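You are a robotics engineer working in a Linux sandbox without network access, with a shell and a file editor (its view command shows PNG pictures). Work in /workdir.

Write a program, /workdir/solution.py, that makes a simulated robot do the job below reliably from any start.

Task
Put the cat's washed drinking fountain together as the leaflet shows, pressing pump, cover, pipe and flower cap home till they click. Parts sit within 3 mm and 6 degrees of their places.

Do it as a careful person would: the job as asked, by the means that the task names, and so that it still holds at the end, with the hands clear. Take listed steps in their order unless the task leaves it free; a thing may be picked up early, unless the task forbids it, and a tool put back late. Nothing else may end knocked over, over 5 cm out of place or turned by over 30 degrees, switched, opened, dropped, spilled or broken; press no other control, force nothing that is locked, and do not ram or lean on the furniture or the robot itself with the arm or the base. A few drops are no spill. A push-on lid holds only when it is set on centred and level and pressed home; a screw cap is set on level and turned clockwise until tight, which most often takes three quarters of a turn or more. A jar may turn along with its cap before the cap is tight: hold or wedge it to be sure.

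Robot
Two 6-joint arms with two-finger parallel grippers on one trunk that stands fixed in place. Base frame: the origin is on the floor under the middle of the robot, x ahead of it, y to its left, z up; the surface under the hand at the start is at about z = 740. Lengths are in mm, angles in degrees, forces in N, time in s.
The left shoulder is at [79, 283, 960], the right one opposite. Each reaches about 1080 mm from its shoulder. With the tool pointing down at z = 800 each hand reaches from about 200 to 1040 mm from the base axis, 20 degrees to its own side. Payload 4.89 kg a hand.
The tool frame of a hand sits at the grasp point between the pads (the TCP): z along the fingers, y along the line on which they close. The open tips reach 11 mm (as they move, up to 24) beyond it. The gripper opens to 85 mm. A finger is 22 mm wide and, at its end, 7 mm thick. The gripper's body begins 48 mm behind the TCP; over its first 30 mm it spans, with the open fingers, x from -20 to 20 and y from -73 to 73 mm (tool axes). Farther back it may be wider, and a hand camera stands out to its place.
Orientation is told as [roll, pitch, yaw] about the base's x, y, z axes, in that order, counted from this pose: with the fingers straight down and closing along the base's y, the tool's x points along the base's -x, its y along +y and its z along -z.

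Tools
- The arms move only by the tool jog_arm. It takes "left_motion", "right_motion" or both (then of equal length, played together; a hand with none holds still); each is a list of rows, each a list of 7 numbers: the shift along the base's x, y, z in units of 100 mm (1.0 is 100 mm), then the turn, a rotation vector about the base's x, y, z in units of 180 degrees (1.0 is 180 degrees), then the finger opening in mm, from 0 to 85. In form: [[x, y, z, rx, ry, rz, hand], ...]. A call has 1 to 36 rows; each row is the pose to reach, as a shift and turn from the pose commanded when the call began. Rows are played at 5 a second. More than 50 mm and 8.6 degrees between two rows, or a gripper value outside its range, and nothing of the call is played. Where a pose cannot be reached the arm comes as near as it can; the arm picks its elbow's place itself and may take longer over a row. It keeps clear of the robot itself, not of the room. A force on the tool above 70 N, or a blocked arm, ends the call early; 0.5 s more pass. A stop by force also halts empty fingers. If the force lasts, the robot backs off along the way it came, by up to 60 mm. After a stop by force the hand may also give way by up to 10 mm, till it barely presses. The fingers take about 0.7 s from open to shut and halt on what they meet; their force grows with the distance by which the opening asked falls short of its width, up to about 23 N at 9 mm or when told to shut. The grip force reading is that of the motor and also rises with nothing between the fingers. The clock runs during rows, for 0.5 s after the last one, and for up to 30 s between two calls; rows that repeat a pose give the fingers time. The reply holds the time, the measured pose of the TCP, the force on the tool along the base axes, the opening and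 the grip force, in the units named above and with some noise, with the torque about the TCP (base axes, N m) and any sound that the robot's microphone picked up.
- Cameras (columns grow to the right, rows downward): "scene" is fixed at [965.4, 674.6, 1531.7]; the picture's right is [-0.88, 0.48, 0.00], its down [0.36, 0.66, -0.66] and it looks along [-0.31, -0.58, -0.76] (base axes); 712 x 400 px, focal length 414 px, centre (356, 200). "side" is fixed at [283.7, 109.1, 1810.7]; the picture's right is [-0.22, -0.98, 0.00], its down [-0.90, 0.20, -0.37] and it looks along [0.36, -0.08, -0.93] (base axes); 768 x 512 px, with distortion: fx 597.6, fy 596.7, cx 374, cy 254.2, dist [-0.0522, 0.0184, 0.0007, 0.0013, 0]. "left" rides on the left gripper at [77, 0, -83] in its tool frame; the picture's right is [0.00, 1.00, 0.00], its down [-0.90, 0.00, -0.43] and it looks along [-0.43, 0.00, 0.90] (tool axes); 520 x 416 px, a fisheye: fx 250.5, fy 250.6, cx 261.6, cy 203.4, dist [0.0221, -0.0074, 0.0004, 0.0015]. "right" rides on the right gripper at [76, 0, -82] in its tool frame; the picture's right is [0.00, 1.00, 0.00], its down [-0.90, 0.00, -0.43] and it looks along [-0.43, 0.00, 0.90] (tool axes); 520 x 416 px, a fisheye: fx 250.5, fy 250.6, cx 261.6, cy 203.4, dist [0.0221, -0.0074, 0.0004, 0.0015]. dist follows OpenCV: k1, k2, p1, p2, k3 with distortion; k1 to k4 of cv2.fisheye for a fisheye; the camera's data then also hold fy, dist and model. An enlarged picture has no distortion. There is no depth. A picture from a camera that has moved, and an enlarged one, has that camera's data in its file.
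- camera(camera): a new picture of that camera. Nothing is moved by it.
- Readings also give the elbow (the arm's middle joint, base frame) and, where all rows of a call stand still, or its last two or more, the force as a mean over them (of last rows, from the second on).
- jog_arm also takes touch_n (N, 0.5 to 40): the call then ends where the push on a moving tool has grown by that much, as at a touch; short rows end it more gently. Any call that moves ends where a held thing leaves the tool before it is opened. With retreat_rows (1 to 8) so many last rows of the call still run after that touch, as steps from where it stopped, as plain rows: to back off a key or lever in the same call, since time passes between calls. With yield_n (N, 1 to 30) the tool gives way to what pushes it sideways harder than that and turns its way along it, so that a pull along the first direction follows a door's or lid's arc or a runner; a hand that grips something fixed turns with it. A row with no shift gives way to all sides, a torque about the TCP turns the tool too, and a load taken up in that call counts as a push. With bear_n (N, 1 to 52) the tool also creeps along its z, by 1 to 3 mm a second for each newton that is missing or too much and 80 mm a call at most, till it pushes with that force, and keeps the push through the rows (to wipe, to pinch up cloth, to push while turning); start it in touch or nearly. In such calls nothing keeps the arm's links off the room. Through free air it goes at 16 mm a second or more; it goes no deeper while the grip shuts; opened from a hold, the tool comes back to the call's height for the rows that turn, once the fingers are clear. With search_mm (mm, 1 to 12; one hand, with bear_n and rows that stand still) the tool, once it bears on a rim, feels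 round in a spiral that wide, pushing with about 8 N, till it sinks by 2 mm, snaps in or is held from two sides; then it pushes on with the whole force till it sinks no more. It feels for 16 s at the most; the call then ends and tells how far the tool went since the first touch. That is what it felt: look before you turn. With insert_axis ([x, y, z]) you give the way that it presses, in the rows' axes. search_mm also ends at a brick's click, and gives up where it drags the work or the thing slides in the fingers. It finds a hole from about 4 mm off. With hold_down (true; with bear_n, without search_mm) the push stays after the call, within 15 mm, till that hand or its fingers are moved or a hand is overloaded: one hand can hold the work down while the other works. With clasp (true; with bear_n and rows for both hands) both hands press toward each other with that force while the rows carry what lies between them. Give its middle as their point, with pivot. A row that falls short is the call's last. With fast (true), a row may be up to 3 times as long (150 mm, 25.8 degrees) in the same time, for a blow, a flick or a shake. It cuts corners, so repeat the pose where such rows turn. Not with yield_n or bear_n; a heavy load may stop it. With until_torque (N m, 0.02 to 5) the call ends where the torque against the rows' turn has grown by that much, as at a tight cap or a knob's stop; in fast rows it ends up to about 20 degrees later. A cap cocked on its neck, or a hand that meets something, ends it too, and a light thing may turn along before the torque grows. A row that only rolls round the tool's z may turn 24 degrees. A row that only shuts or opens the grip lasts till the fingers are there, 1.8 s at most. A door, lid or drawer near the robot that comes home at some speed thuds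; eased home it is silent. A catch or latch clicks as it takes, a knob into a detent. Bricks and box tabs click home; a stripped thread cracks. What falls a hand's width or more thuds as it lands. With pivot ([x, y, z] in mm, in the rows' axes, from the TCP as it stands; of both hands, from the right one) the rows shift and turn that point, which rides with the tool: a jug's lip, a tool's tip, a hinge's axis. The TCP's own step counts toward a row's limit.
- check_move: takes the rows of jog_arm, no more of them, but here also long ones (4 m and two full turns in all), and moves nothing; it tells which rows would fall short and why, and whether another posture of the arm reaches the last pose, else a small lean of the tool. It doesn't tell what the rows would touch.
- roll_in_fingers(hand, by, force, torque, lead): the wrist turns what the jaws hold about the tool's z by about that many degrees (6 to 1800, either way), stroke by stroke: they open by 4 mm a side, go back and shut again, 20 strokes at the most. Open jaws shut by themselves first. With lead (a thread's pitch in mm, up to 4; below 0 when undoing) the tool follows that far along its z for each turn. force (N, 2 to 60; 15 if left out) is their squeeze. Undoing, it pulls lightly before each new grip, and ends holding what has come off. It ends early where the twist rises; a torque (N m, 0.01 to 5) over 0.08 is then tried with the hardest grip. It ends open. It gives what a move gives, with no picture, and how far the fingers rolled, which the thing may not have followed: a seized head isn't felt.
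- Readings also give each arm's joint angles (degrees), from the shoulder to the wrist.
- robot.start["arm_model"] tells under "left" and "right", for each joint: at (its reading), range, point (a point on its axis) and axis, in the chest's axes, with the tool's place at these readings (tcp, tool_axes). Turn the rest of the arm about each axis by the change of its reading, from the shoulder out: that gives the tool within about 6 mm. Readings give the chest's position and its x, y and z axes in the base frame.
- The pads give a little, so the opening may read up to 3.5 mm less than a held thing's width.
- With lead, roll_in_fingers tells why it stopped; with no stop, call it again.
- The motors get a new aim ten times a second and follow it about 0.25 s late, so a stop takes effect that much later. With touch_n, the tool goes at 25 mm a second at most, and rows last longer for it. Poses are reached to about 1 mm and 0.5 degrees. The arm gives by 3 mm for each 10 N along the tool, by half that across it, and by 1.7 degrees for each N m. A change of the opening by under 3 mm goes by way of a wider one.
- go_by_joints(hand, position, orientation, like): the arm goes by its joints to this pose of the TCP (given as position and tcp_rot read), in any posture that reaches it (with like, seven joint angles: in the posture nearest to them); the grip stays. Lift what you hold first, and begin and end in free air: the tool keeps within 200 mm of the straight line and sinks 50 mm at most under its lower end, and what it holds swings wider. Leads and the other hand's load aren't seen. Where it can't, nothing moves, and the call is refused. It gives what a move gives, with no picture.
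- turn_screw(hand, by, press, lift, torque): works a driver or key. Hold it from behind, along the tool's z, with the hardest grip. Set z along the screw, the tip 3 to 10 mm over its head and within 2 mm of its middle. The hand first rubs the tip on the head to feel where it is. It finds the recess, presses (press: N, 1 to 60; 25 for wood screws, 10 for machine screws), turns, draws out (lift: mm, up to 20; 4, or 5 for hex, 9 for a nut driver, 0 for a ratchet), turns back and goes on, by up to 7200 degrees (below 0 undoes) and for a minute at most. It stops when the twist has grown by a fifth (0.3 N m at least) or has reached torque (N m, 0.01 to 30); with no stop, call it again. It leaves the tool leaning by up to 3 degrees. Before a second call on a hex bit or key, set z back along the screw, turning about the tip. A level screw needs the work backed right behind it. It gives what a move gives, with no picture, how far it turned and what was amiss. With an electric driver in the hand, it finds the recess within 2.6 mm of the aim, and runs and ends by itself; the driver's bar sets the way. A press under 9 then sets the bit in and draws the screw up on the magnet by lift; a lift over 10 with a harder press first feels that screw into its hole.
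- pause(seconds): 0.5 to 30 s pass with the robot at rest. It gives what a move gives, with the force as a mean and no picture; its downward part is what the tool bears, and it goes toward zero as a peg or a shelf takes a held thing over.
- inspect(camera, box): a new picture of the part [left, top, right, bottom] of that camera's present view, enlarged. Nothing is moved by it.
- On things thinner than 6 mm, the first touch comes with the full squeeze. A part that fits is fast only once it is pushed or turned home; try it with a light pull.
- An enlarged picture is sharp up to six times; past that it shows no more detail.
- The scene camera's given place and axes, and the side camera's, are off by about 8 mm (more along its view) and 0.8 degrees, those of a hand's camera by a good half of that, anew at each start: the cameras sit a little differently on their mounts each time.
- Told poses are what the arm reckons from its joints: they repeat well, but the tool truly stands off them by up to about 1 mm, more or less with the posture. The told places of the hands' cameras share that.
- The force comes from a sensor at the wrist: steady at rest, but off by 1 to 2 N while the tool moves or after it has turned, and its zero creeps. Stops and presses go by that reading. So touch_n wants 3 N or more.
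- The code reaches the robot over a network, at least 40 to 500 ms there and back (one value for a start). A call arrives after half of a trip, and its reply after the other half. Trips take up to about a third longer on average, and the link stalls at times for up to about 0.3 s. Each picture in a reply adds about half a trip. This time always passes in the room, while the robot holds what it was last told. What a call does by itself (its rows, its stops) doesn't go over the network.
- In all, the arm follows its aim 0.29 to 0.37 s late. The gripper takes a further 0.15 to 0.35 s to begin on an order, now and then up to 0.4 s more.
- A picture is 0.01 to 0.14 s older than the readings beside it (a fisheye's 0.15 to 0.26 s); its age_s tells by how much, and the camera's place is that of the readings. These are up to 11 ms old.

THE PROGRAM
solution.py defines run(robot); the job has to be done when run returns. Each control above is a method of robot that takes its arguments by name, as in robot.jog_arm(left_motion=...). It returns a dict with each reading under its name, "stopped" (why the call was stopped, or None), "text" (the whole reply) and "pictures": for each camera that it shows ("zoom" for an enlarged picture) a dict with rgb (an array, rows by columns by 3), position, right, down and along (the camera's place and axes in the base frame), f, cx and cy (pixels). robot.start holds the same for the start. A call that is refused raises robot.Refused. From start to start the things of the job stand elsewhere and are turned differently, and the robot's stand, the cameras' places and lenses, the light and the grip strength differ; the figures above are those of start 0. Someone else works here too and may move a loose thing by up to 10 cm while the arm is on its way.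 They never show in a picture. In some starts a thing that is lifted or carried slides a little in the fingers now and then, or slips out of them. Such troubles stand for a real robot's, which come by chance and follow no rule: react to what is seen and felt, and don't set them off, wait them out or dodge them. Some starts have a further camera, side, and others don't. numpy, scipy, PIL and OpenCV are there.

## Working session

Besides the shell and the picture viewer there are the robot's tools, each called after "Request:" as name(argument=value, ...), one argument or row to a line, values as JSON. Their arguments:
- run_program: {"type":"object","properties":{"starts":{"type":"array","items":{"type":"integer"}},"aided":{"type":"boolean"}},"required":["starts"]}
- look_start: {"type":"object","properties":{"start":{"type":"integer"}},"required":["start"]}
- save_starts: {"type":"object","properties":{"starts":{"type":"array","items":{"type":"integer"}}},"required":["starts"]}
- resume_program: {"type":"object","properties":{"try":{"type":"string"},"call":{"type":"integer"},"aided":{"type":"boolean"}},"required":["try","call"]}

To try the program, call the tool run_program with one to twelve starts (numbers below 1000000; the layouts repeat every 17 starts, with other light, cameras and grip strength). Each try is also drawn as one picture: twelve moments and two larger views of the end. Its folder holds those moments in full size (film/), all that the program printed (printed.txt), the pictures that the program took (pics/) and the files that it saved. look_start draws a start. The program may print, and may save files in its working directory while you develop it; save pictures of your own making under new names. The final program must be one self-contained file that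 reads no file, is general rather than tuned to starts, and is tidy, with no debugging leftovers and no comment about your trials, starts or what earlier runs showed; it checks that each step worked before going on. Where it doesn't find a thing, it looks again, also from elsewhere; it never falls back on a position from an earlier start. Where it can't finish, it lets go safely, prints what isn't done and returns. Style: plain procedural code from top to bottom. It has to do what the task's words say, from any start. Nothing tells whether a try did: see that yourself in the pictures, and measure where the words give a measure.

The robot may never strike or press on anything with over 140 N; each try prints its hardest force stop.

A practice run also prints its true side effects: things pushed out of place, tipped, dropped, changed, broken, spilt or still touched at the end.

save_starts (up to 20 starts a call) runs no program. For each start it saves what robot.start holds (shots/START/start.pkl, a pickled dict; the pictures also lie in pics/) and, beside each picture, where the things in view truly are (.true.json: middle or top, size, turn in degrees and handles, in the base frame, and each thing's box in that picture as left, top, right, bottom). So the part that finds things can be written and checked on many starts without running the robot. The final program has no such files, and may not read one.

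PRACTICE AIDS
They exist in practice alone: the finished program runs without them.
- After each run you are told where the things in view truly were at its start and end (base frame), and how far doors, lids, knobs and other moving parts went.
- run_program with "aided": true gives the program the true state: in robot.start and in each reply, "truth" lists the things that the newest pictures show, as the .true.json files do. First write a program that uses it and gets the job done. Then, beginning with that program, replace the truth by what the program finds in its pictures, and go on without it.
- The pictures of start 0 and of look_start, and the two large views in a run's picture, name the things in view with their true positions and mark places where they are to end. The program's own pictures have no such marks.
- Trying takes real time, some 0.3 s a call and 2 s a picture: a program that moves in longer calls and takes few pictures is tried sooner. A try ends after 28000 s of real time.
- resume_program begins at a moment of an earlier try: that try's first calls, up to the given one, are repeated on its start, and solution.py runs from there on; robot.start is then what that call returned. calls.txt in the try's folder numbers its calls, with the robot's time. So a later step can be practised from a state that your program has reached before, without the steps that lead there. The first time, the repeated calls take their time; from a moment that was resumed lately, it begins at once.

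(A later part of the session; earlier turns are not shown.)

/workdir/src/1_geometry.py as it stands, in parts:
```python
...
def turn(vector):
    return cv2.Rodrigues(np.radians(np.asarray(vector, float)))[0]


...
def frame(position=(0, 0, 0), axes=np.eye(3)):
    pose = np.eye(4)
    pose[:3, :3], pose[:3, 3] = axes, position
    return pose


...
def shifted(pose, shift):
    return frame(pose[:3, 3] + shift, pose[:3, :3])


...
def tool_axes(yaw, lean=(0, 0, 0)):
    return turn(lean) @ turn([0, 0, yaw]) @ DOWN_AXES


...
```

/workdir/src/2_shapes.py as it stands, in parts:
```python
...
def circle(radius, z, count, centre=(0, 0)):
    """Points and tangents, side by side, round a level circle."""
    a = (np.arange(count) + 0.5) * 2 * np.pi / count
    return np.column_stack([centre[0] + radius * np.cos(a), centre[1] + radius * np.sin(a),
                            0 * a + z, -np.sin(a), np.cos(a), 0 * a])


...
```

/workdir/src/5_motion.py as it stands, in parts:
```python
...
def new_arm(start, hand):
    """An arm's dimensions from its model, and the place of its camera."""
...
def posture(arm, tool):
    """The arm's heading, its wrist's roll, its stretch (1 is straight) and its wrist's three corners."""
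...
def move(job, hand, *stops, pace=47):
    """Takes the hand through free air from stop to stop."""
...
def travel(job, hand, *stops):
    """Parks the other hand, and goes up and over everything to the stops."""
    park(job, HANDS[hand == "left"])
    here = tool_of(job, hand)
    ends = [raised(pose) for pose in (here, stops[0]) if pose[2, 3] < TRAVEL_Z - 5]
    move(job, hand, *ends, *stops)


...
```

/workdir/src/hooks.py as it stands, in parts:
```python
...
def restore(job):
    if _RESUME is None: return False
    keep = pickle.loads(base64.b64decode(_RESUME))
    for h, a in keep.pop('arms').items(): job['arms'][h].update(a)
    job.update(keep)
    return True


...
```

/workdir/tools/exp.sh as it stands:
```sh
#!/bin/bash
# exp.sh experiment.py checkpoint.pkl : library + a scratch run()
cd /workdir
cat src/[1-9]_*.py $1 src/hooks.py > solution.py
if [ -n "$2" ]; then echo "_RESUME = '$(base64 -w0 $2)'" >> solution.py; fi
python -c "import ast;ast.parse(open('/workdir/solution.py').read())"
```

Request:
resume_program(
  try="021_start15",
  call=167,
)

```text
start 15: the program ran to its end; ended at 370 s after 51 calls; force stops 0; side effects: none; picture: runs/026_start15/film.png
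truly, at the start (base frame, mm): pump impeller middle [542.0, 85.0, 765.0], turned -172.0 degrees; foam sleeve middle [395.0, -76.0, 767.0], turned 27.0 degrees; filter tray middle [805.0, 39.0, 761.0], turned -143.0 degrees; carbon filter pod middle [845.0, 324.0, 747.0], turned -100.0 degrees; carbon filter pod middle [471.0, 52.0, 754.0], turned 131.0 degrees; carbon filter pod middle [250.0, -231.0, 759.0], turned 53.0 degrees; fountain lid middle [506.0, -237.0, 765.0], turned -135.0 degrees; leaf collar middle [781.0, 242.0, 759.0], turned 150.0 degrees; petal ring middle [400.0, -371.0, 759.0], turned 178.0 degrees; pump motor middle [694.0, 123.0, 765.0], turned -135.0 degrees; pump cover middle [501.0, -18.0, 765.0], turned -138.0 degrees; riser pipe middle [362.0, -154.0, 794.0], turned -135.0 degrees; flower cap middle [592.0, 66.0, 760.0], turned 26.0 degrees; fountain bowl middle [648.0, -90.0, 788.0], turned -135.0 degrees; fountain parts board middle [612.0, -53.0, 754.0], turned -135.0 degrees; cat fountain leaflet middle [885.0, -184.0, 873.0], turned -135.0 degrees
truly, at the end (base frame, mm): foam sleeve middle [648.0, -91.0, 777.0], turned 38.0 degrees; filter tray middle [805.0, 39.0, 761.0], turned -143.0 degrees; carbon filter pod middle [845.0, 324.0, 747.0], turned -100.0 degrees; carbon filter pod middle [471.0, 52.0, 754.0], turned 131.0 degrees; carbon filter pod middle [250.0, -231.0, 759.0], turned 53.0 degrees; fountain lid middle [506.0, -237.0, 765.0], turned -135.0 degrees; leaf collar middle [781.0, 242.0, 759.0], turned 150.0 degrees; petal ring middle [400.0, -371.0, 759.0], turned 178.0 degrees; pump cover middle [648.0, -90.0, 794.0], turned -79.0 degrees; riser pipe middle [648.0, -90.0, 838.0], turned -120.0 degrees; flower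 cap middle [648.0, -90.0, 881.0], turned 11.0 degrees; fountain bowl middle [648.0, -90.0, 788.0], turned -135.0 degrees; fountain parts board middle [612.0, -53.0, 754.0], turned -135.0 degrees; cat fountain leaflet middle [885.0, -184.0, 873.0], turned -135.0 degrees
```

```bash
cd /workdir; python - <<'EOF'
import pickle,numpy as np
np.set_printoptions(precision=2,suppress=True,linewidth=170)
log,model,text=pickle.load(open('runs/026_start15/fine.pkl','rb'))
c=np.zeros(3); p0=np.array(log[0][1]); last=None
for i,(d,p,r,q,f,e) in enumerate(log):
    if i: c=c+d
    print(i,c,'err',np.array(p)-p0-c,r,q)
EOF
```

```text
0 [0. 0. 0.] err [0. 0. 0.] [0.1, 0.0, -29.9] [31.0, 42.6, 0.0, 62.6, 105.3, 90.1, 1.1]
1 [ 0.   0.  -0.2] err [0.  0.  0.1] [0.1, 0.0, -28.0] [31.1, 42.6, 0.0, 62.6, 105.3, 90.1, 3.0]
2 [ 0.   0.  -0.4] err [ 0.2 -0.2 -0.3] [0.1, 0.0, -30.1] [31.1, 42.7, 0.0, 62.7, 105.4, 90.1, 0.9]
3 [ 0.   0.  -0.6] err [ 0.2 -0.3  0.1] [0.1, 0.0, -28.0] [31.1, 42.7, 0.0, 62.7, 105.4, 90.1, 3.0]
4 [ 0.   0.  -0.8] err [ 0.1 -0.3  0.2] [0.1, 0.0, -30.1] [31.1, 42.7, 0.0, 62.7, 105.4, 90.1, 0.9]
5 [ 0.  0. -1.] err [ 0.1 -0.1 -0.5] [0.1, 0.0, -28.1] [31.1, 42.7, 0.0, 62.8, 105.5, 90.1, 2.9]
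6 [ 0.   0.  -1.2] err [ 0.1 -0.2 -0.1] [0.1, 0.0, -30.1] [31.1, 42.7, 0.0, 62.8, 105.5, 90.1, 1.0]
7 [ 0.   0.  -1.4] err [ 0.  -0.2  0.1] [0.0, 0.0, -28.0] [31.1, 42.7, 0.0, 62.8, 105.5, 90.1, 3.1]
8 [ 0.   0.  -1.6] err [ 0.  -0.2 -0.4] [0.0, 0.0, -30.2] [31.1, 42.7, 0.0, 62.8, 105.6, 90.0, 0.9]
9 [ 0.   0.  -1.8] err [ 0.  -0.2 -0.1] [0.0, -0.1, -28.1] [31.1, 42.7, 0.0, 62.8, 105.6, 90.0, 3.0]
10 [ 0.  0. -2.] err [ 0.  -0.2  0.1] [0.0, -0.1, -30.0] [31.1, 42.7, 0.0, 62.8, 105.6, 90.0, 1.1]
11 [ 0.   0.  -2.2] err [ 0.  -0.3 -0.6] [0.0, 0.0, -27.9] [31.1, 42.7, 0.0, 62.9, 105.7, 90.0, 3.2]
12 [ 0.   0.  -2.4] err [ 0.  -0.3 -0.4] [0.0, -0.1, -30.0] [31.1, 42.7, 0.0, 62.9, 105.7, 90.0, 1.1]
13 [ 0.   0.  -2.6] err [ 0.  -0.3 -0.2] [0.0, -0.1, -28.1] [31.1, 42.7, 0.0, 62.9, 105.7, 90.0, 3.0]
14 [ 0.   0.  -2.8] err [ 0.  -0.4  0. ] [0.0, -0.1, -30.1] [31.1, 42.7, 0.0, 62.9, 105.7, 90.0, 0.9]
15 [ 0.  0. -3.] err [ 0.  -0.4  0.3] [0.0, -0.1, -28.0] [31.1, 42.7, 0.0, 62.9, 105.7, 90.0, 3.1]
16 [ 0.   0.  -3.2] err [-0.2 -0.3 -0.6] [0.0, -0.1, -30.1] [31.1, 42.8, 0.0, 63.0, 105.8, 90.0, 0.9]
17 [ 0.  0. -3.] err [ 0.  -0.4  0.3] [0.0, -0.1, -28.1] [31.1, 42.7, 0.0, 62.9, 105.7, 90.0, 3.0]
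18 [ 0.   0.  -2.8] err [ 0.  -0.4  0. ] [0.0, -0.1, -26.0] [31.1, 42.7, 0.0, 62.9, 105.7, 90.0, 5.1]
19 [ 0.   0.  -2.6] err [ 0.  -0.4 -0.1] [0.0, -0.1, -23.9] [31.1, 42.7, 0.0, 62.9, 105.7, 90.0, 7.2]
20 [ 0.   0.  -2.4] err [ 0.  -0.5 -0.3] [0.0, -0.1, -21.9] [31.1, 42.7, 0.0, 62.9, 105.7, 90.0, 9.2]
21 [ 0.   0.  -2.2] err [ 0.  -0.5 -0.5] [0.0, -0.1, -19.8] [31.1, 42.7, 0.0, 62.9, 105.7, 90.0, 11.3]
22 [ 0.  0. -2.] err [ 0.  -0.5 -0.7] [0.0, -0.1, -18.1] [31.1, 42.7, 0.0, 62.9, 105.7, 90.0, 13.0]
23 [ 0.   0.  -1.8] err [-0.2 -0.3  0.4] [0.0, -0.1, -16.1] [31.1, 42.7, 0.0, 62.8, 105.6, 90.0, 15.0]
24 [ 0.   0.  -1.6] err [-0.3 -0.4  0.2] [0.0, -0.1, -14.0] [31.1, 42.7, 0.0, 62.8, 105.6, 90.0, 17.1]
25 [ 0.   0.  -1.4] err [ 0.7 -0.3 -0.3] [0.0, -0.1, -12.0] [31.0, 42.8, 0.0, 62.7, 105.5, 90.0, 19.1]
26 [ 0.   0.  -1.2] err [ 0.8 -0.3 -0.5] [0.0, -0.1, -9.9] [31.0, 42.8, 0.0, 62.7, 105.5, 90.0, 21.2]
27 [ 0.  0. -1.] err [ 0.7 -0.3 -0.7] [0.0, -0.1, -7.9] [31.0, 42.8, 0.0, 62.7, 105.5, 90.0, 23.1]
28 [ 0.   0.  -0.8] err [ 0.6  0.5 -0.3] [0.0, -0.1, -6.0] [31.0, 42.6, 0.0, 62.8, 105.5, 90.0, 25.0]
29 [ 0.   0.  -0.6] err [ 0.5  0.5 -0.4] [0.0, -0.1, -3.9] [31.0, 42.6, 0.0, 62.8, 105.5, 90.0, 27.1]
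30 [ 0.   0.  -0.4] err [ 0.5  0.4 -0.6] [0.0, -0.1, -1.8] [31.0, 42.6, 0.0, 62.8, 105.5, 90.1, 29.2]
31 [ 0.   0.  -0.2] err [ 0.5  0.4 -0.8] [0.0, -0.1, -0.1] [31.0, 42.6, 0.0, 62.8, 105.5, 90.1, 30.9]
32 [ 0.  0. -0.] err [0.4 0.2 0.2] [0.0, -0.1, 2.0] [31.0, 42.6, 0.0, 62.7, 105.4, 90.1, 33.0]
33 [ 0.13  0.15 -0.  ] err [0.27 0.05 0.1 ] [0.0, -0.1, -1.3] [31.0, 42.6, 0.0, 62.7, 105.4, 90.0, 29.7]
34 [ 0.26  0.3  -0.  ] err [ 0.14 -0.2   0.1 ] [0.0, -0.1, -4.4] [31.0, 42.6, 0.0, 62.7, 105.4, 90.0, 26.6]
35 [ 0.39  0.45 -0.  ] err [ 0.01 -0.35  0.1 ] [0.0, -0.1, -7.8] [31.0, 42.6, 0.0, 62.7, 105.4, 90.0, 23.3]
36 [ 0.52  0.6  -0.  ] err [-0.12 -0.5   0.2 ] [0.0, -0.1, -10.8] [31.0, 42.6, 0.0, 62.7, 105.4, 90.0, 20.3]
37 [ 0.65  0.75 -0.  ] err [-0.35 -0.65  0.2 ] [0.0, -0.1, -14.0] [31.0, 42.6, 0.0, 62.7, 105.4, 90.0, 17.0]
38 [ 0.78  0.9  -0.  ] err [ 0.62 -0.4   0.  ] [0.0, -0.1, -17.1] [31.0, 42.7, 0.0, 62.6, 105.4, 90.0, 13.9]
39 [ 0.91  1.05 -0.  ] err [ 0.49 -0.55  0.  ] [0.0, -0.1, -20.2] [31.0, 42.7, 0.0, 62.6, 105.4, 90.0, 10.8]
40 [ 1.04  1.2  -0.  ] err [ 0.16 -0.7  -0.1 ] [0.0, -0.1, -23.4] [31.0, 42.7, 0.0, 62.6, 105.4, 90.0, 7.5]
41 [ 1.17  1.35 -0.  ] err [ 0.03 -0.85 -0.1 ] [0.0, -0.1, -26.6] [31.0, 42.7, 0.0, 62.6, 105.4, 90.0, 4.3]
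42 [ 1.3  1.5 -0. ] err [-0.2 -0.9 -0.2] [0.0, -0.1, -30.0] [31.0, 42.6, 0.0, 62.7, 105.4, 90.0, 1.0]
43 [ 1.3  1.5 -0. ] err [-0.2 -0.9 -0.2] [0.0, -0.1, -27.2] [31.0, 42.6, 0.0, 62.7, 105.4, 90.0, 3.8]
44 [ 1.3  1.5 -0. ] err [-0.3 -1.  -0.2] [0.0, -0.1, -29.9] [31.0, 42.6, 0.0, 62.7, 105.4, 90.0, 1.0]
45 [ 1.3  1.5 -0. ] err [-0.3 -1.  -0.2] [0.0, -0.1, -27.2] [31.0, 42.6, 0.0, 62.7, 105.4, 90.0, 3.8]
46 [ 1.3  1.5 -0. ] err [-0.3 -1.  -0.1] [0.0, -0.1, -29.8] [31.0, 42.6, 0.0, 62.7, 105.4, 90.0, 1.1]
47 [ 1.3  1.5 -0. ] err [ 0.3 -0.5 -0.1] [0.0, -0.1, -27.0] [30.9, 42.7, 0.0, 62.6, 105.4, 90.0, 3.9]
48 [ 1.3  1.5 -0. ] err [ 0.2 -0.6  0. ] [0.0, -0.1, -29.9] [30.9, 42.6, 0.0, 62.6, 105.4, 90.0, 1.0]
49 [ 1.3  1.5 -0. ] err [ 0.2 -0.6  0. ] [0.0, -0.1, -27.2] [30.9, 42.6, 0.0, 62.6, 105.4, 90.0, 3.7]
50 [ 1.3  1.5 -0. ] err [ 0.2 -0.6  0. ] [0.0, -0.1, -29.9] [30.9, 42.6, 0.0, 62.6, 105.4, 90.0, 1.1]
```

```bash
cd /workdir; cat > solution.py <<'EOF'
import numpy as np, pickle
def run(robot):
    log = []; rng = np.random.default_rng(1); cur = np.array([0, 0, -15.0])
    def go(*ps):
        nonlocal cur
        r = robot.jog_arm(left_motion=[[*((p - cur) / 100), 0, 0, 0, 60] for p in ps]); cur = ps[-1]
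        log.append((cur, r['left_position'], r['left_tcp_rot'], r['left_joint angles']))
    for i in range(110):
        p = rng.uniform(-1.5, 1.5, 3)
        go(p + [6, 6, 10], p, p, p)
    for i in range(20):
        p = log[0][0]
        go(p + rng.uniform(-10, 10, 3), p, p, p)
    pickle.dump((log, robot.start['arm_model']), open('fine.pkl', 'wb'))
EOF
```

```text
(no output)
```

Request:
resume_program(
  try="021_start15",
  call=167,
)

```text
start 15: the program ran to its end; ended at 520 s after 130 calls; force stops 0; side effects: none; picture: runs/027_start15/film.png
truly, at the start (base frame, mm): pump impeller middle [542.0, 85.0, 765.0], turned -172.0 degrees; foam sleeve middle [395.0, -76.0, 767.0], turned 27.0 degrees; filter tray middle [805.0, 39.0, 761.0], turned -143.0 degrees; carbon filter pod middle [845.0, 324.0, 747.0], turned -100.0 degrees; carbon filter pod middle [471.0, 52.0, 754.0], turned 131.0 degrees; carbon filter pod middle [250.0, -231.0, 759.0], turned 53.0 degrees; fountain lid middle [506.0, -237.0, 765.0], turned -135.0 degrees; leaf collar middle [781.0, 242.0, 759.0], turned 150.0 degrees; petal ring middle [400.0, -371.0, 759.0], turned 178.0 degrees; pump motor middle [694.0, 123.0, 765.0], turned -135.0 degrees; pump cover middle [501.0, -18.0, 765.0], turned -138.0 degrees; riser pipe middle [362.0, -154.0, 794.0], turned -135.0 degrees; flower cap middle [592.0, 66.0, 760.0], turned 26.0 degrees; fountain bowl middle [648.0, -90.0, 788.0], turned -135.0 degrees; fountain parts board middle [612.0, -53.0, 754.0], turned -135.0 degrees; cat fountain leaflet middle [885.0, -184.0, 873.0], turned -135.0 degrees
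truly, at the end (base frame, mm): foam sleeve middle [648.0, -91.0, 777.0], turned 38.0 degrees; filter tray middle [805.0, 39.0, 761.0], turned -143.0 degrees; carbon filter pod middle [845.0, 324.0, 747.0], turned -100.0 degrees; carbon filter pod middle [471.0, 52.0, 754.0], turned 131.0 degrees; carbon filter pod middle [250.0, -231.0, 759.0], turned 53.0 degrees; fountain lid middle [506.0, -237.0, 765.0], turned -135.0 degrees; leaf collar middle [781.0, 242.0, 759.0], turned 150.0 degrees; petal ring middle [400.0, -371.0, 759.0], turned 178.0 degrees; pump cover middle [648.0, -90.0, 794.0], turned -79.0 degrees; riser pipe middle [648.0, -90.0, 838.0], turned -120.0 degrees; flower cap middle [648.0, -90.0, 881.0], turned 11.0 degrees; fountain bowl middle [648.0, -90.0, 788.0], turned -135.0 degrees; fountain parts board middle [612.0, -53.0, 754.0], turned -135.0 degrees; cat fountain leaflet middle [885.0, -184.0, 873.0], turned -135.0 degrees
```

```bash
cd /workdir; python - <<'EOF'
import pickle,numpy as np,cv2
np.set_printoptions(precision=2,suppress=True,linewidth=170)
log,model=pickle.load(open('runs/027_start15/fine.pkl','rb'))
C=np.array([l[0] for l in log]);P=np.array([l[1] for l in log]);Q=np.array([l[3] for l in log]);Rr=np.array([l[2] for l in log])
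E=P-C; print('err sd',E[:110].std(0),'same target sd',P[110:].std(0)); print(P[110:]-P[0]); print(Rr.std(0))
im=np.full((800,1500,3),255,np.uint8)
def plot(x,y,ox,oy):
    x=x-x.mean();y=y-y.mean()
    for k in range(-2,3):
        cv2.line(im,(ox+k*90,oy-190),(ox+k*90,oy+190),(220,220,220)); cv2.line(im,(ox-190,oy+k*90),(ox+190,oy+k*90),(220,220,220))
    for a,b in zip(x,y): cv2.circle(im,(int(ox+a*90),int(oy-b*90)),3,(0,0,200),-1)
for k in range(3): plot(C[:110,k],P[:110,k],250+500*k,200); plot(P[:110,k],P[:110,(k+1)%3],250+500*k,600)
cv2.imwrite('v/fine.png',im)
EOF
```

```text
err sd [0.38 0.28 0.24] same target sd [0.25 0.26 0.26]
[[ 0.7 -0.4  0.7]
 [ 0.3 -0.2  0.7]
 [ 0.   0.1  0.1]
 [ 0.8  0.   0.8]
 [ 0.6  0.   0.6]
 [ 0.5  0.   0.6]
 [ 0.  -0.3  0.4]
 [ 0.4 -0.1  0.1]
 [ 0.3 -0.3  0.5]
 [ 0.1 -0.5  0.2]
 [ 0.1  0.   0.7]
 [ 0.1 -0.1  0.3]
 [ 0.6  0.1  0.5]
 [ 0.4  0.1  0.6]
 [ 0.4 -0.8  0.7]
 [ 0.7 -0.4  0.5]
 [ 0.1 -0.4  0. ]
 [ 0.6 -0.5  0.6]
 [ 0.4 -0.3  0.2]
 [ 0.1 -0.7 -0.1]]
[0. 0. 0.]
```

View /workdir/v/fine.png

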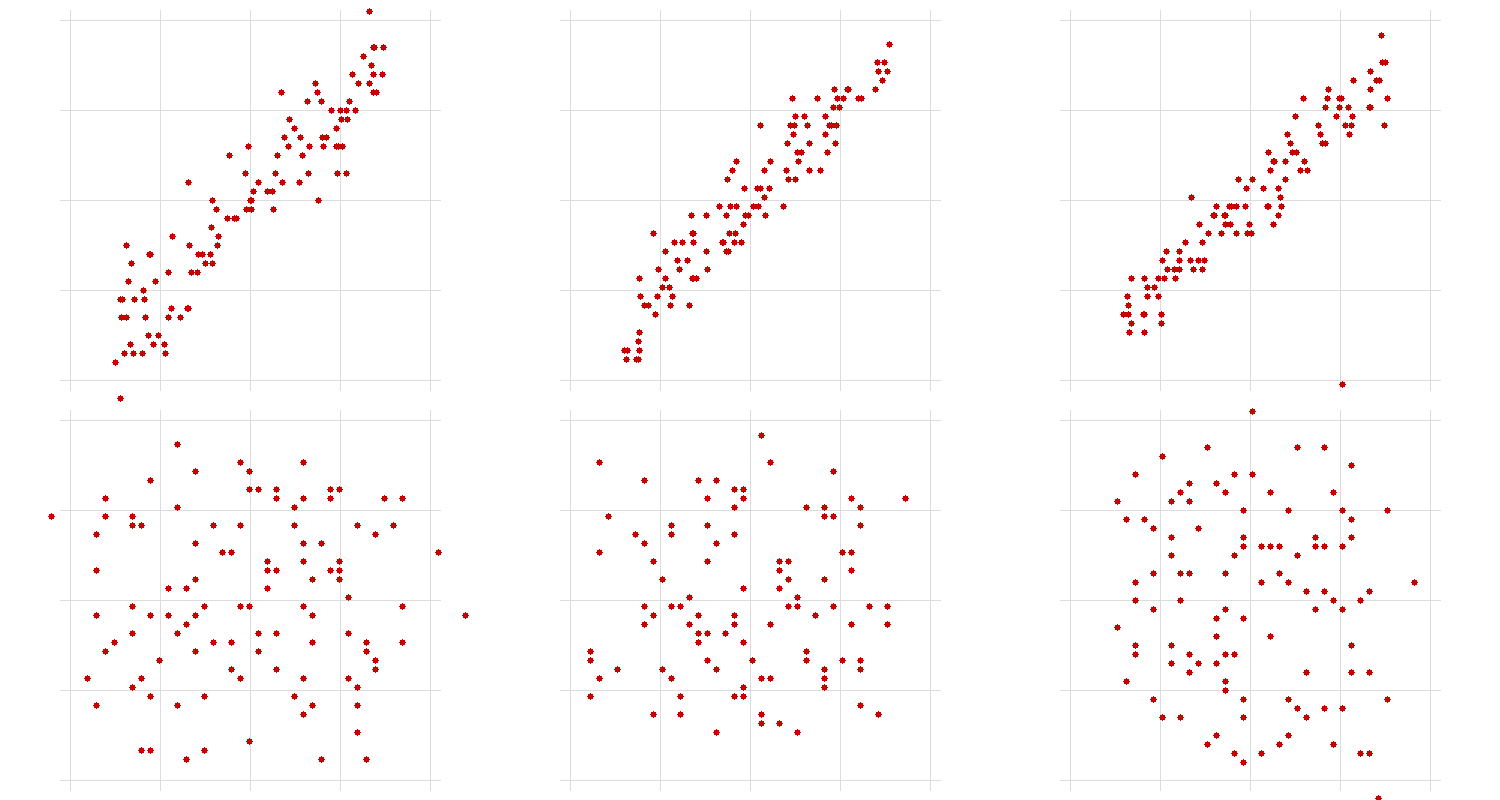

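```bash
cd /workdir; cat > exp/e6.py <<'EOF'

def run(robot):
    job = {"robot": robot, "reply": robot.start, "arms": {hand: new_arm(robot.start, hand) for hand in HANDS}}
    restore(job); hand = 'left'; a = job['arms'][hand]; rng = np.random.default_rng(0)
    spot = np.array([694.0, 123, 752.6 + 24.3])
    az = posture(a, frame(spot, DOWN_AXES))[0]; R = turn([0, 0, az])
    travel(job, hand, frame(spot + 60 * UP, tool_axes(az)))
    for name, tops in (('one50', [49]), ('one20', [20]), ('one8', [8]), ('steps', [8, 6, 4.5, 3, 1.5])):
        out = []
        for n in range(8):
            goal = frame(spot + rng.uniform(-1, 1, 3) * [3, 3, 0.3] - 4.0 * UP, tool_axes(az + (90 if n >= 4 else 0)))
            move(job, hand, shifted(goal, 55 * UP), shifted(goal, tops[0] * UP))
            zero = np.array(jog(job, hand, [a['aim']] * 4)['left_force'])
            r = jog(job, hand, [shifted(goal, z * UP) for z in tops[1:]] + [goal] * 5)
            out.append('%.1f/%.1f/%.0f' % tuple((r['left_force'] - zero) @ R))
            jog(job, hand, [shifted(goal, 49 * UP)] * 2)
        print(name, *out)
EOF
tools/exp.sh exp/e6.py runs/021_start15/ck_23_above.pkl
```

```text
(no output)
```

Request:
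resume_program(
  try="021_start15",
  call=167,
)

```text
start 15: the program ran to its end; ended at 544 s after 131 calls; force stops 3, the hardest at 70 N; side effects: none; picture: runs/028_start15/film.png
truly, at the start (base frame, mm): pump impeller middle [542.0, 85.0, 765.0], turned -172.0 degrees; foam sleeve middle [395.0, -76.0, 767.0], turned 27.0 degrees; filter tray middle [805.0, 39.0, 761.0], turned -143.0 degrees; carbon filter pod middle [845.0, 324.0, 747.0], turned -100.0 degrees; carbon filter pod middle [471.0, 52.0, 754.0], turned 131.0 degrees; carbon filter pod middle [250.0, -231.0, 759.0], turned 53.0 degrees; fountain lid middle [506.0, -237.0, 765.0], turned -135.0 degrees; leaf collar middle [781.0, 242.0, 759.0], turned 150.0 degrees; petal ring middle [400.0, -371.0, 759.0], turned 178.0 degrees; pump motor middle [694.0, 123.0, 765.0], turned -135.0 degrees; pump cover middle [501.0, -18.0, 765.0], turned -138.0 degrees; riser pipe middle [362.0, -154.0, 794.0], turned -135.0 degrees; flower cap middle [592.0, 66.0, 760.0], turned 26.0 degrees; fountain bowl middle [648.0, -90.0, 788.0], turned -135.0 degrees; fountain parts board middle [612.0, -53.0, 754.0], turned -135.0 degrees; cat fountain leaflet middle [885.0, -184.0, 873.0], turned -135.0 degrees
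truly, at the end (base frame, mm): foam sleeve middle [648.0, -91.0, 777.0], turned 38.0 degrees; filter tray middle [805.0, 39.0, 761.0], turned -143.0 degrees; carbon filter pod middle [845.0, 324.0, 747.0], turned -100.0 degrees; carbon filter pod middle [471.0, 52.0, 754.0], turned 131.0 degrees; carbon filter pod middle [250.0, -231.0, 759.0], turned 53.0 degrees; fountain lid middle [506.0, -237.0, 765.0], turned -135.0 degrees; leaf collar middle [782.0, 242.0, 759.0], turned 150.0 degrees; petal ring middle [400.0, -371.0, 759.0], turned 178.0 degrees; pump cover middle [648.0, -90.0, 794.0], turned -79.0 degrees; riser pipe middle [648.0, -90.0, 838.0], turned -120.0 degrees; flower cap middle [648.0, -90.0, 881.0], turned 11.0 degrees; fountain parts board middle [612.0, -53.0, 754.0], turned -135.0 degrees; fountain bowl middle [648.0, -90.0, 788.0], turned -135.0 degrees; cat fountain leaflet middle [885.0, -184.0, 873.0], turned -135.0 degrees
one50 -2.0/1.1/7 -3.2/-0.1/8 -1.0/0.8/8 -1.1/1.2/10 -0.2/0.1/0 -0.3/-0.1/0 0.0/0.0/-0 -2.4/1.2/7
one20 -2.0/0.8/6 -1.9/0.3/7 -2.8/1.0/8 -2.1/0.2/7 -2.4/0.8/7 -1.2/0.5/6 -1.8/0.3/7 -2.2/-1.3/7
one8 -2.3/0.8/6 -2.5/0.4/6 -1.8/-0.5/6 -1.5/-0.1/6 -1.0/-2.5/7 -2.5/0.5/8 -1.6/-0.1/6 -1.4/0.2/5
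steps -1.2/0.4/6 -1.9/0.3/7 -2.0/0.2/7 -1.4/0.3/6 -1.7/-0.0/7 -1.2/0.1/7 -1.8/0.9/7 -2.5/0.1/7
sim 543.6 cpu 0 calls 129
```

```bash
cd /workdir; wc -l src/*; cat src/1_geometry.py src/2_shapes.py
```

```text
   98 src/1_geometry.py
  159 src/2_shapes.py
  306 src/3_vision.py
  122 src/4_find.py
  178 src/5_motion.py
  116 src/6_plan.py
  249 src/7_work.py
   56 src/base.py
   55 src/collect1.py
   41 src/collect2.py
   74 src/hooks.py
 1454 total
"""Puts the cat's drinking fountain together in the order of its leaflet.

Every part is known by its edges. Fitting those edges to enlarged pictures of the hand cameras
gives the pose of a part on the table, in the fingers and in the fountain.
Lengths are in mm, angles in degrees, forces in N; a pose is a 4 x 4 matrix.
"""
import cv2
import numpy as np
from scipy import ndimage
from scipy.spatial.transform import Rotation

HANDS = ("left", "right")
UP = np.array([0.0, 0.0, 1.0])
DOWN_AXES = np.diag([-1.0, 1.0, -1.0])
TABLE_Z = 740.0
TRAVEL_Z = TABLE_Z + 200
BOARD_SIZE = np.array([790.0, 310.0, 12.0])


# ---------------------------------------------------------------- geometry

def unit(vectors):
    vectors = np.asarray(vectors, float)
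    return vectors / np.maximum(np.linalg.norm(vectors, axis=-1, keepdims=True), 1e-12)


def wrap(angle, period=360.0):
    return (angle + period / 2) % period - period / 2


def heading(vector):
    return np.degrees(np.arctan2(vector[1], vector[0]))


def toward(angle):
    return np.array([np.cos(np.radians(angle)), np.sin(np.radians(angle)), 0.0])


def angle_between(a, b):
    return np.degrees(np.arccos(np.clip(unit(a) @ unit(b), -1, 1)))


def turn(vector):
    return cv2.Rodrigues(np.radians(np.asarray(vector, float)))[0]


def turn_vector(axes):
    return Rotation.from_matrix(axes).as_rotvec(degrees=True)


def swing(start, end):
    """The shortest turn that takes one direction into another."""
    side = np.cross(start, end)
    if np.linalg.norm(side) < 1e-9:
        side = np.cross(start, [0.6, 0.8, 0.1])
    return unit(side) * angle_between(start, end)


def frame(position=(0, 0, 0), axes=np.eye(3)):
    pose = np.eye(4)
    pose[:3, :3], pose[:3, 3] = axes, position
    return pose


def inverse(pose):
    return frame(-pose[:3, :3].T @ pose[:3, 3], pose[:3, :3].T)


def carry(pose, points):
    return np.asarray(points, float) @ pose[:3, :3].T + pose[:3, 3]


def shifted(pose, shift):
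    return frame(pose[:3, 3] + shift, pose[:3, :3])


def turned_about(pose, point, vector):
    axes = turn(vector)
    return frame(point - axes @ point, axes) @ pose


def tilt_of(pose):
    return angle_between(pose[:3, 2], UP)


def tool_axes(yaw, lean=(0, 0, 0)):
    return turn(lean) @ turn([0, 0, yaw]) @ DOWN_AXES


def yaw_and_lean(tool):
    lean = swing(UP, -tool[:3, 2])
    return heading(-turn(-lean) @ tool[:3, 0]), lean


def grid(xs, ys, z):
    x, y = np.meshgrid(xs, ys)
    return np.stack([x, y, np.full(x.shape, float(z))], -1)


# ---------------------------------------------------------------- the parts

def circle(radius, z, count, centre=(0, 0)):
    """Points and tangents, side by side, round a level circle."""
    a = (np.arange(count) + 0.5) * 2 * np.pi / count
    return np.column_stack([centre[0] + radius * np.cos(a), centre[1] + radius * np.sin(a),
                            0 * a + z, -np.sin(a), np.cos(a), 0 * a])


def trace(corners, spacing):
    """Points and tangents along a chain of straight lines."""
    rows = []
    for a, b in zip(np.array(corners[:-1], float), np.array(corners[1:], float)):
        count = max(1, round(np.linalg.norm(b - a) / spacing))
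        rows += [np.r_[a + (b - a) * (i + 0.5) / count, unit(b - a)] for i in range(count)]
    return np.array(rows)


def all_round(edges, count):
    turns = [turn([0, 0, 360 * i / count]).T for i in range(count)]
    return np.vstack([np.hstack([edges[:, :3] @ t, edges[:, 3:] @ t]) for t in turns])


def blade(half):
    """The outline of a leaf or petal, from one half of it."""
    return trace([(x, y, 2.0) for x, y in half] + [(x, -y, 2.0) for x, y in half[::-1]], 2.0)


def shape(profile, hue=None, marks=np.zeros((0, 6)), period=0, unseen=()):
    """A turned part: (radius, height) corners from below, round the outside and in at the top.

    Marks are edges that aren't round; they repeat every period degrees. A coloured part has
    a hue: the least and greatest angle and the least saturation.
    """
    profile = np.array(profile, float)
    rings = [circle(r, z, int(np.clip(r * 4, 24, 90)))
             for r, z in dict.fromkeys(map(tuple, profile)) if r > 0 and (r, z) not in unseen]
    edges = np.vstack(rings + [marks])
    walls = [circle(r, z, int(4 + 1.3 * r)) for r, _, z, *_ in trace([(r, 0, z) for r, z in profile], 4.5)]
    return {"profile": profile, "edges": edges, "skin": np.vstack(walls + [edges])[:, :3], "hue": hue,
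            "period": period, "radius": np.hypot(edges[:, 0], edges[:, 1]).max(), "height": profile[:, 1].max()}


POCKET_RADIUS = 45.8
POCKET_DOTS = [(0, 0)] + [8 * toward(a)[:2] for a in range(0, 360, 60)] \
    + [16 * toward(a)[:2] for a in range(0, 360, 30)]
POCKET = np.vstack([circle(1.75, 3.2, 4, (x, y + POCKET_RADIUS)) for x, y in POCKET_DOTS]
                   + [circle(26.3, 8.0, 30, (0, POCKET_RADIUS))])
VANE = np.vstack([trace([(3, 0.75, 25.7), (10.6, 0.75, 25.7), (10.6, -0.75, 25.7), (3, -0.75, 25.7)], 1.3),
                  trace([(10.6, 0.75, 19.0), (10.6, 0.75, 25.7)], 2.2),
                  trace([(10.6, -0.75, 19.0), (10.6, -0.75, 25.7)], 2.2)])
HUB = [(10.3, 0), (13.0, 0), (13.0, 13.9), (9.43, 13.9), (9.43, 0.8), (10.3, 0)]

SHAPES = {
    "bowl": shape([(0, 0), (83.4, 0), (84.85, 2.2), (84.85, 69.9), (83.45, 72), (81.65, 72), (80.25, 70.1),
                   (80.25, 50.1), (73.75, 50.1), (73.75, 47.5), (80.25, 47.5), (80.25, 6.1), (23.9, 6.1),
                   (23.9, 9.8), (21.6, 9.8), (20.4, 8.0), (20.4, 6.1), (0, 6.1)]),
    "motor": shape([(0, 0), (19, 0), (19.95, 1), (19.95, 22), (16.55, 22), (16.55, 25), (15.55, 26), (8, 26),
                    (7, 25), (7, 8), (0, 8)], unseen=[(7, 8)]),
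    "impeller": shape([(0, 0), (5.4, 0), (6.2, 0.8), (6.2, 17.5), (10.95, 17.5), (10.95, 19), (3, 19), (3, 25.8),
                       (0, 25.8)], (8, 42, 0.56), all_round(VANE, 8), 45, unseen=[(3, 19)]),
    "cover": shape([(3.4, 14), (17, 14), (17, 0), (19.85, 0), (19.85, 15.1), (19.05, 15.9), (5.7, 15.9),
                    (5.7, 25.9), (4.8, 26.9), (3.4, 26.9), (3.4, 14)]),
    "sleeve": shape([(22.35, 0), (28.35, 0), (29.35, 1), (29.35, 29), (28.35, 30), (22.35, 30), (20.85, 28.5),
                     (20.85, 1.4), (22.35, 0)], (205, 245, 0.36)),
    "pipe": shape([(6.9, 0), (8.2, 0), (9, 0.9), (9, 83.1), (8.2, 84), (6.9, 84), (6.03, 83.1), (6.03, 0.9),
                   (6.9, 0)]),
    "tray": shape([(10.5, 0), (78, 0), (79, 1), (79, 10), (75.8, 10), (75.8, 3), (13.95, 3), (13.95, 18.2),
                   (13.2, 19), (9.63, 19), (9.63, 0.9), (10.5, 0)], None, all_round(POCKET, 3), 120,
                  unseen=[(75.8, 3)]),
    "pod": shape([(0, 0), (22.1, 0), (22.9, 0.8), (22.9, 14.2), (22.1, 15), (18.7, 15), (0, 15)]),
    "lid": shape([(10.5, 0), (79.5, 0), (79.5, 5), (85.7, 5), (85.7, 12.9), (82.5, 12.9), (82.5, 8), (14.95, 8),
                  (14.95, 24.9), (13.95, 25.9), (9.58, 25.9), (9.58, 0.9), (10.5, 0)], None,
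                 all_round(circle(2.4, 8.1, 8, (67.6, 0)), 24), 15),
    "collar": shape(HUB, (78, 150, 0.22), all_round(blade([(12.5, 4.2), (21.5, 9.1), (30, 9.9), (37, 5.8), (39.7, 1.2)]), 3),
                    120, unseen=[(13.0, 0)]),
    "ring": shape(HUB, None, all_round(blade([(12.6, 3.4), (20.2, 7.5), (27.7, 8.2), (33.4, 4.9), (35.6, 1)]), 6),
                  60, unseen=[(13.0, 0)]),
    "cap": shape([(0, 9), (9.3, 9), (9.3, 0), (12.95, 0), (12.95, 10.95), (10.46, 14), (2.38, 15.55), (0, 15.55)],
                 (40, 68, 0.45)),
}
REVERSIBLE = ("sleeve", "pipe")
ORDER = ("motor", "impeller", "cover", "sleeve", "pipe", "tray", "pod", "pod", "pod", "lid", "collar", "ring", "cap")


def middle_of(kind, pose):
    return carry(pose, [0, 0, SHAPES[kind]["height"] / 2])


def span_of(kind):
    """The radius of the ball that holds a part."""
    return np.hypot(SHAPES[kind]["radius"], SHAPES[kind]["height"] / 2)


def hidden_by(profile, points, eye):
    """Which points a turned part hides from the eye; all in the part's frame."""
    start, (dr, dz) = profile[:-1], np.diff(profile, axis=0).T
    rays = unit(eye - points)
    rise = np.where(abs(rays[:, 2:]) < 1e-4, 1e-4, rays[:, 2:])
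    t0, t1 = (start[:, 1] - points[:, 2:]) / rise, dz / rise
    x0, y0 = points[:, :1] + t0 * rays[:, :1], points[:, 1:2] + t0 * rays[:, 1:2]
    x1, y1 = t1 * rays[:, :1], t1 * rays[:, 1:2]
    a = x1 * x1 + y1 * y1 - dr * dr
    b = x0 * x1 + y0 * y1 - start[:, 0] * dr
    c = x0 * x0 + y0 * y0 - start[:, 0] ** 2
    a = np.where(abs(a) < 1e-9, 1e-9, a)
    real = b * b - a * c > 0
    root = np.sqrt(np.where(real, b * b - a * c, 0))
    hidden = np.zeros(len(points), bool)
    for s in ((-b - root) / a, (-b + root) / a):
        hidden |= (real & (s >= 0) & (s <= 1) & (t0 + s * t1 > 0.3)).any(1)
    return hidden


def outline(kind, eye, every=1):
    """The edges of a part that show from the eye, with the flanks of its outer walls."""
    profile, edges = SHAPES[kind]["profile"], [SHAPES[kind]["edges"]]
    distance = np.hypot(eye[0], eye[1])
    for (r0, z0), (r1, z1) in zip(profile[:-1], profile[1:]):
        if r0 == r1 and z1 - z0 > 5 and distance > r0 + 1:
            z = np.linspace(z0 + 1, z1 - 1, int(min((z1 - z0) / 1.2, 40)))
            for side in (-1, 1):
                x, y, _ = r0 * toward(heading(eye) + side * np.degrees(np.arccos(r0 / distance)))
                edges.append(np.column_stack([0 * z + x, 0 * z + y, z, 0 * z, 0 * z, 0 * z + 1]))
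    edges = np.vstack(edges)[::every]
    return edges[~hidden_by(profile, edges[:, :3], eye)]


# ---------------------------------------------------------------- the hand

def tip_reach(opening):
    """How far the fingertips reach beyond the TCP; they swing on an arc."""
    return np.sqrt(57.15 ** 2 - (opening / 2 - 4.9) ** 2) - 32.6


def hand_boxes(opening):
    """Fingers, knuckles and body as boxes (lowest and highest corner) in the tool frame."""
    tip, half = tip_reach(opening), opening / 2
    right = np.array([[(-11, half, tip - 19), (11, half + 7.5, tip)],
                      [(-11, half, tip - 38), (11, half + 13, tip - 19)],
                      [(-19.5, half + 3, -60), (19.5, half + 31, tip - 40)]])
    left = right[:, ::-1] * [1, -1, 1]
    left[:, :, [0, 2]] = right[:, :, [0, 2]]
    body = np.array([[(-20, -42, -78), (20, 42, -48)], [(-40, -42, -150), (40, 42, -78)]])
    return np.concatenate([right, left, body])


def hidden_by_hand(opening, points, eye):
    """Which points the hand hides from its own camera; all in the tool frame."""
    rays = points - eye
    rays = np.where(abs(rays) < 1e-6, 1e-6, rays)
    hidden = np.zeros(points.shape[:-1], bool)
    for low, high in hand_boxes(opening):
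        a, b = (low - 0.8 - eye) / rays, (high + 0.8 - eye) / rays
        enters, leaves = np.minimum(a, b).max(-1), np.maximum(a, b).min(-1)
        hidden |= (enters < leaves) & (enters > 0) & (enters < 1)
    return hidden
```

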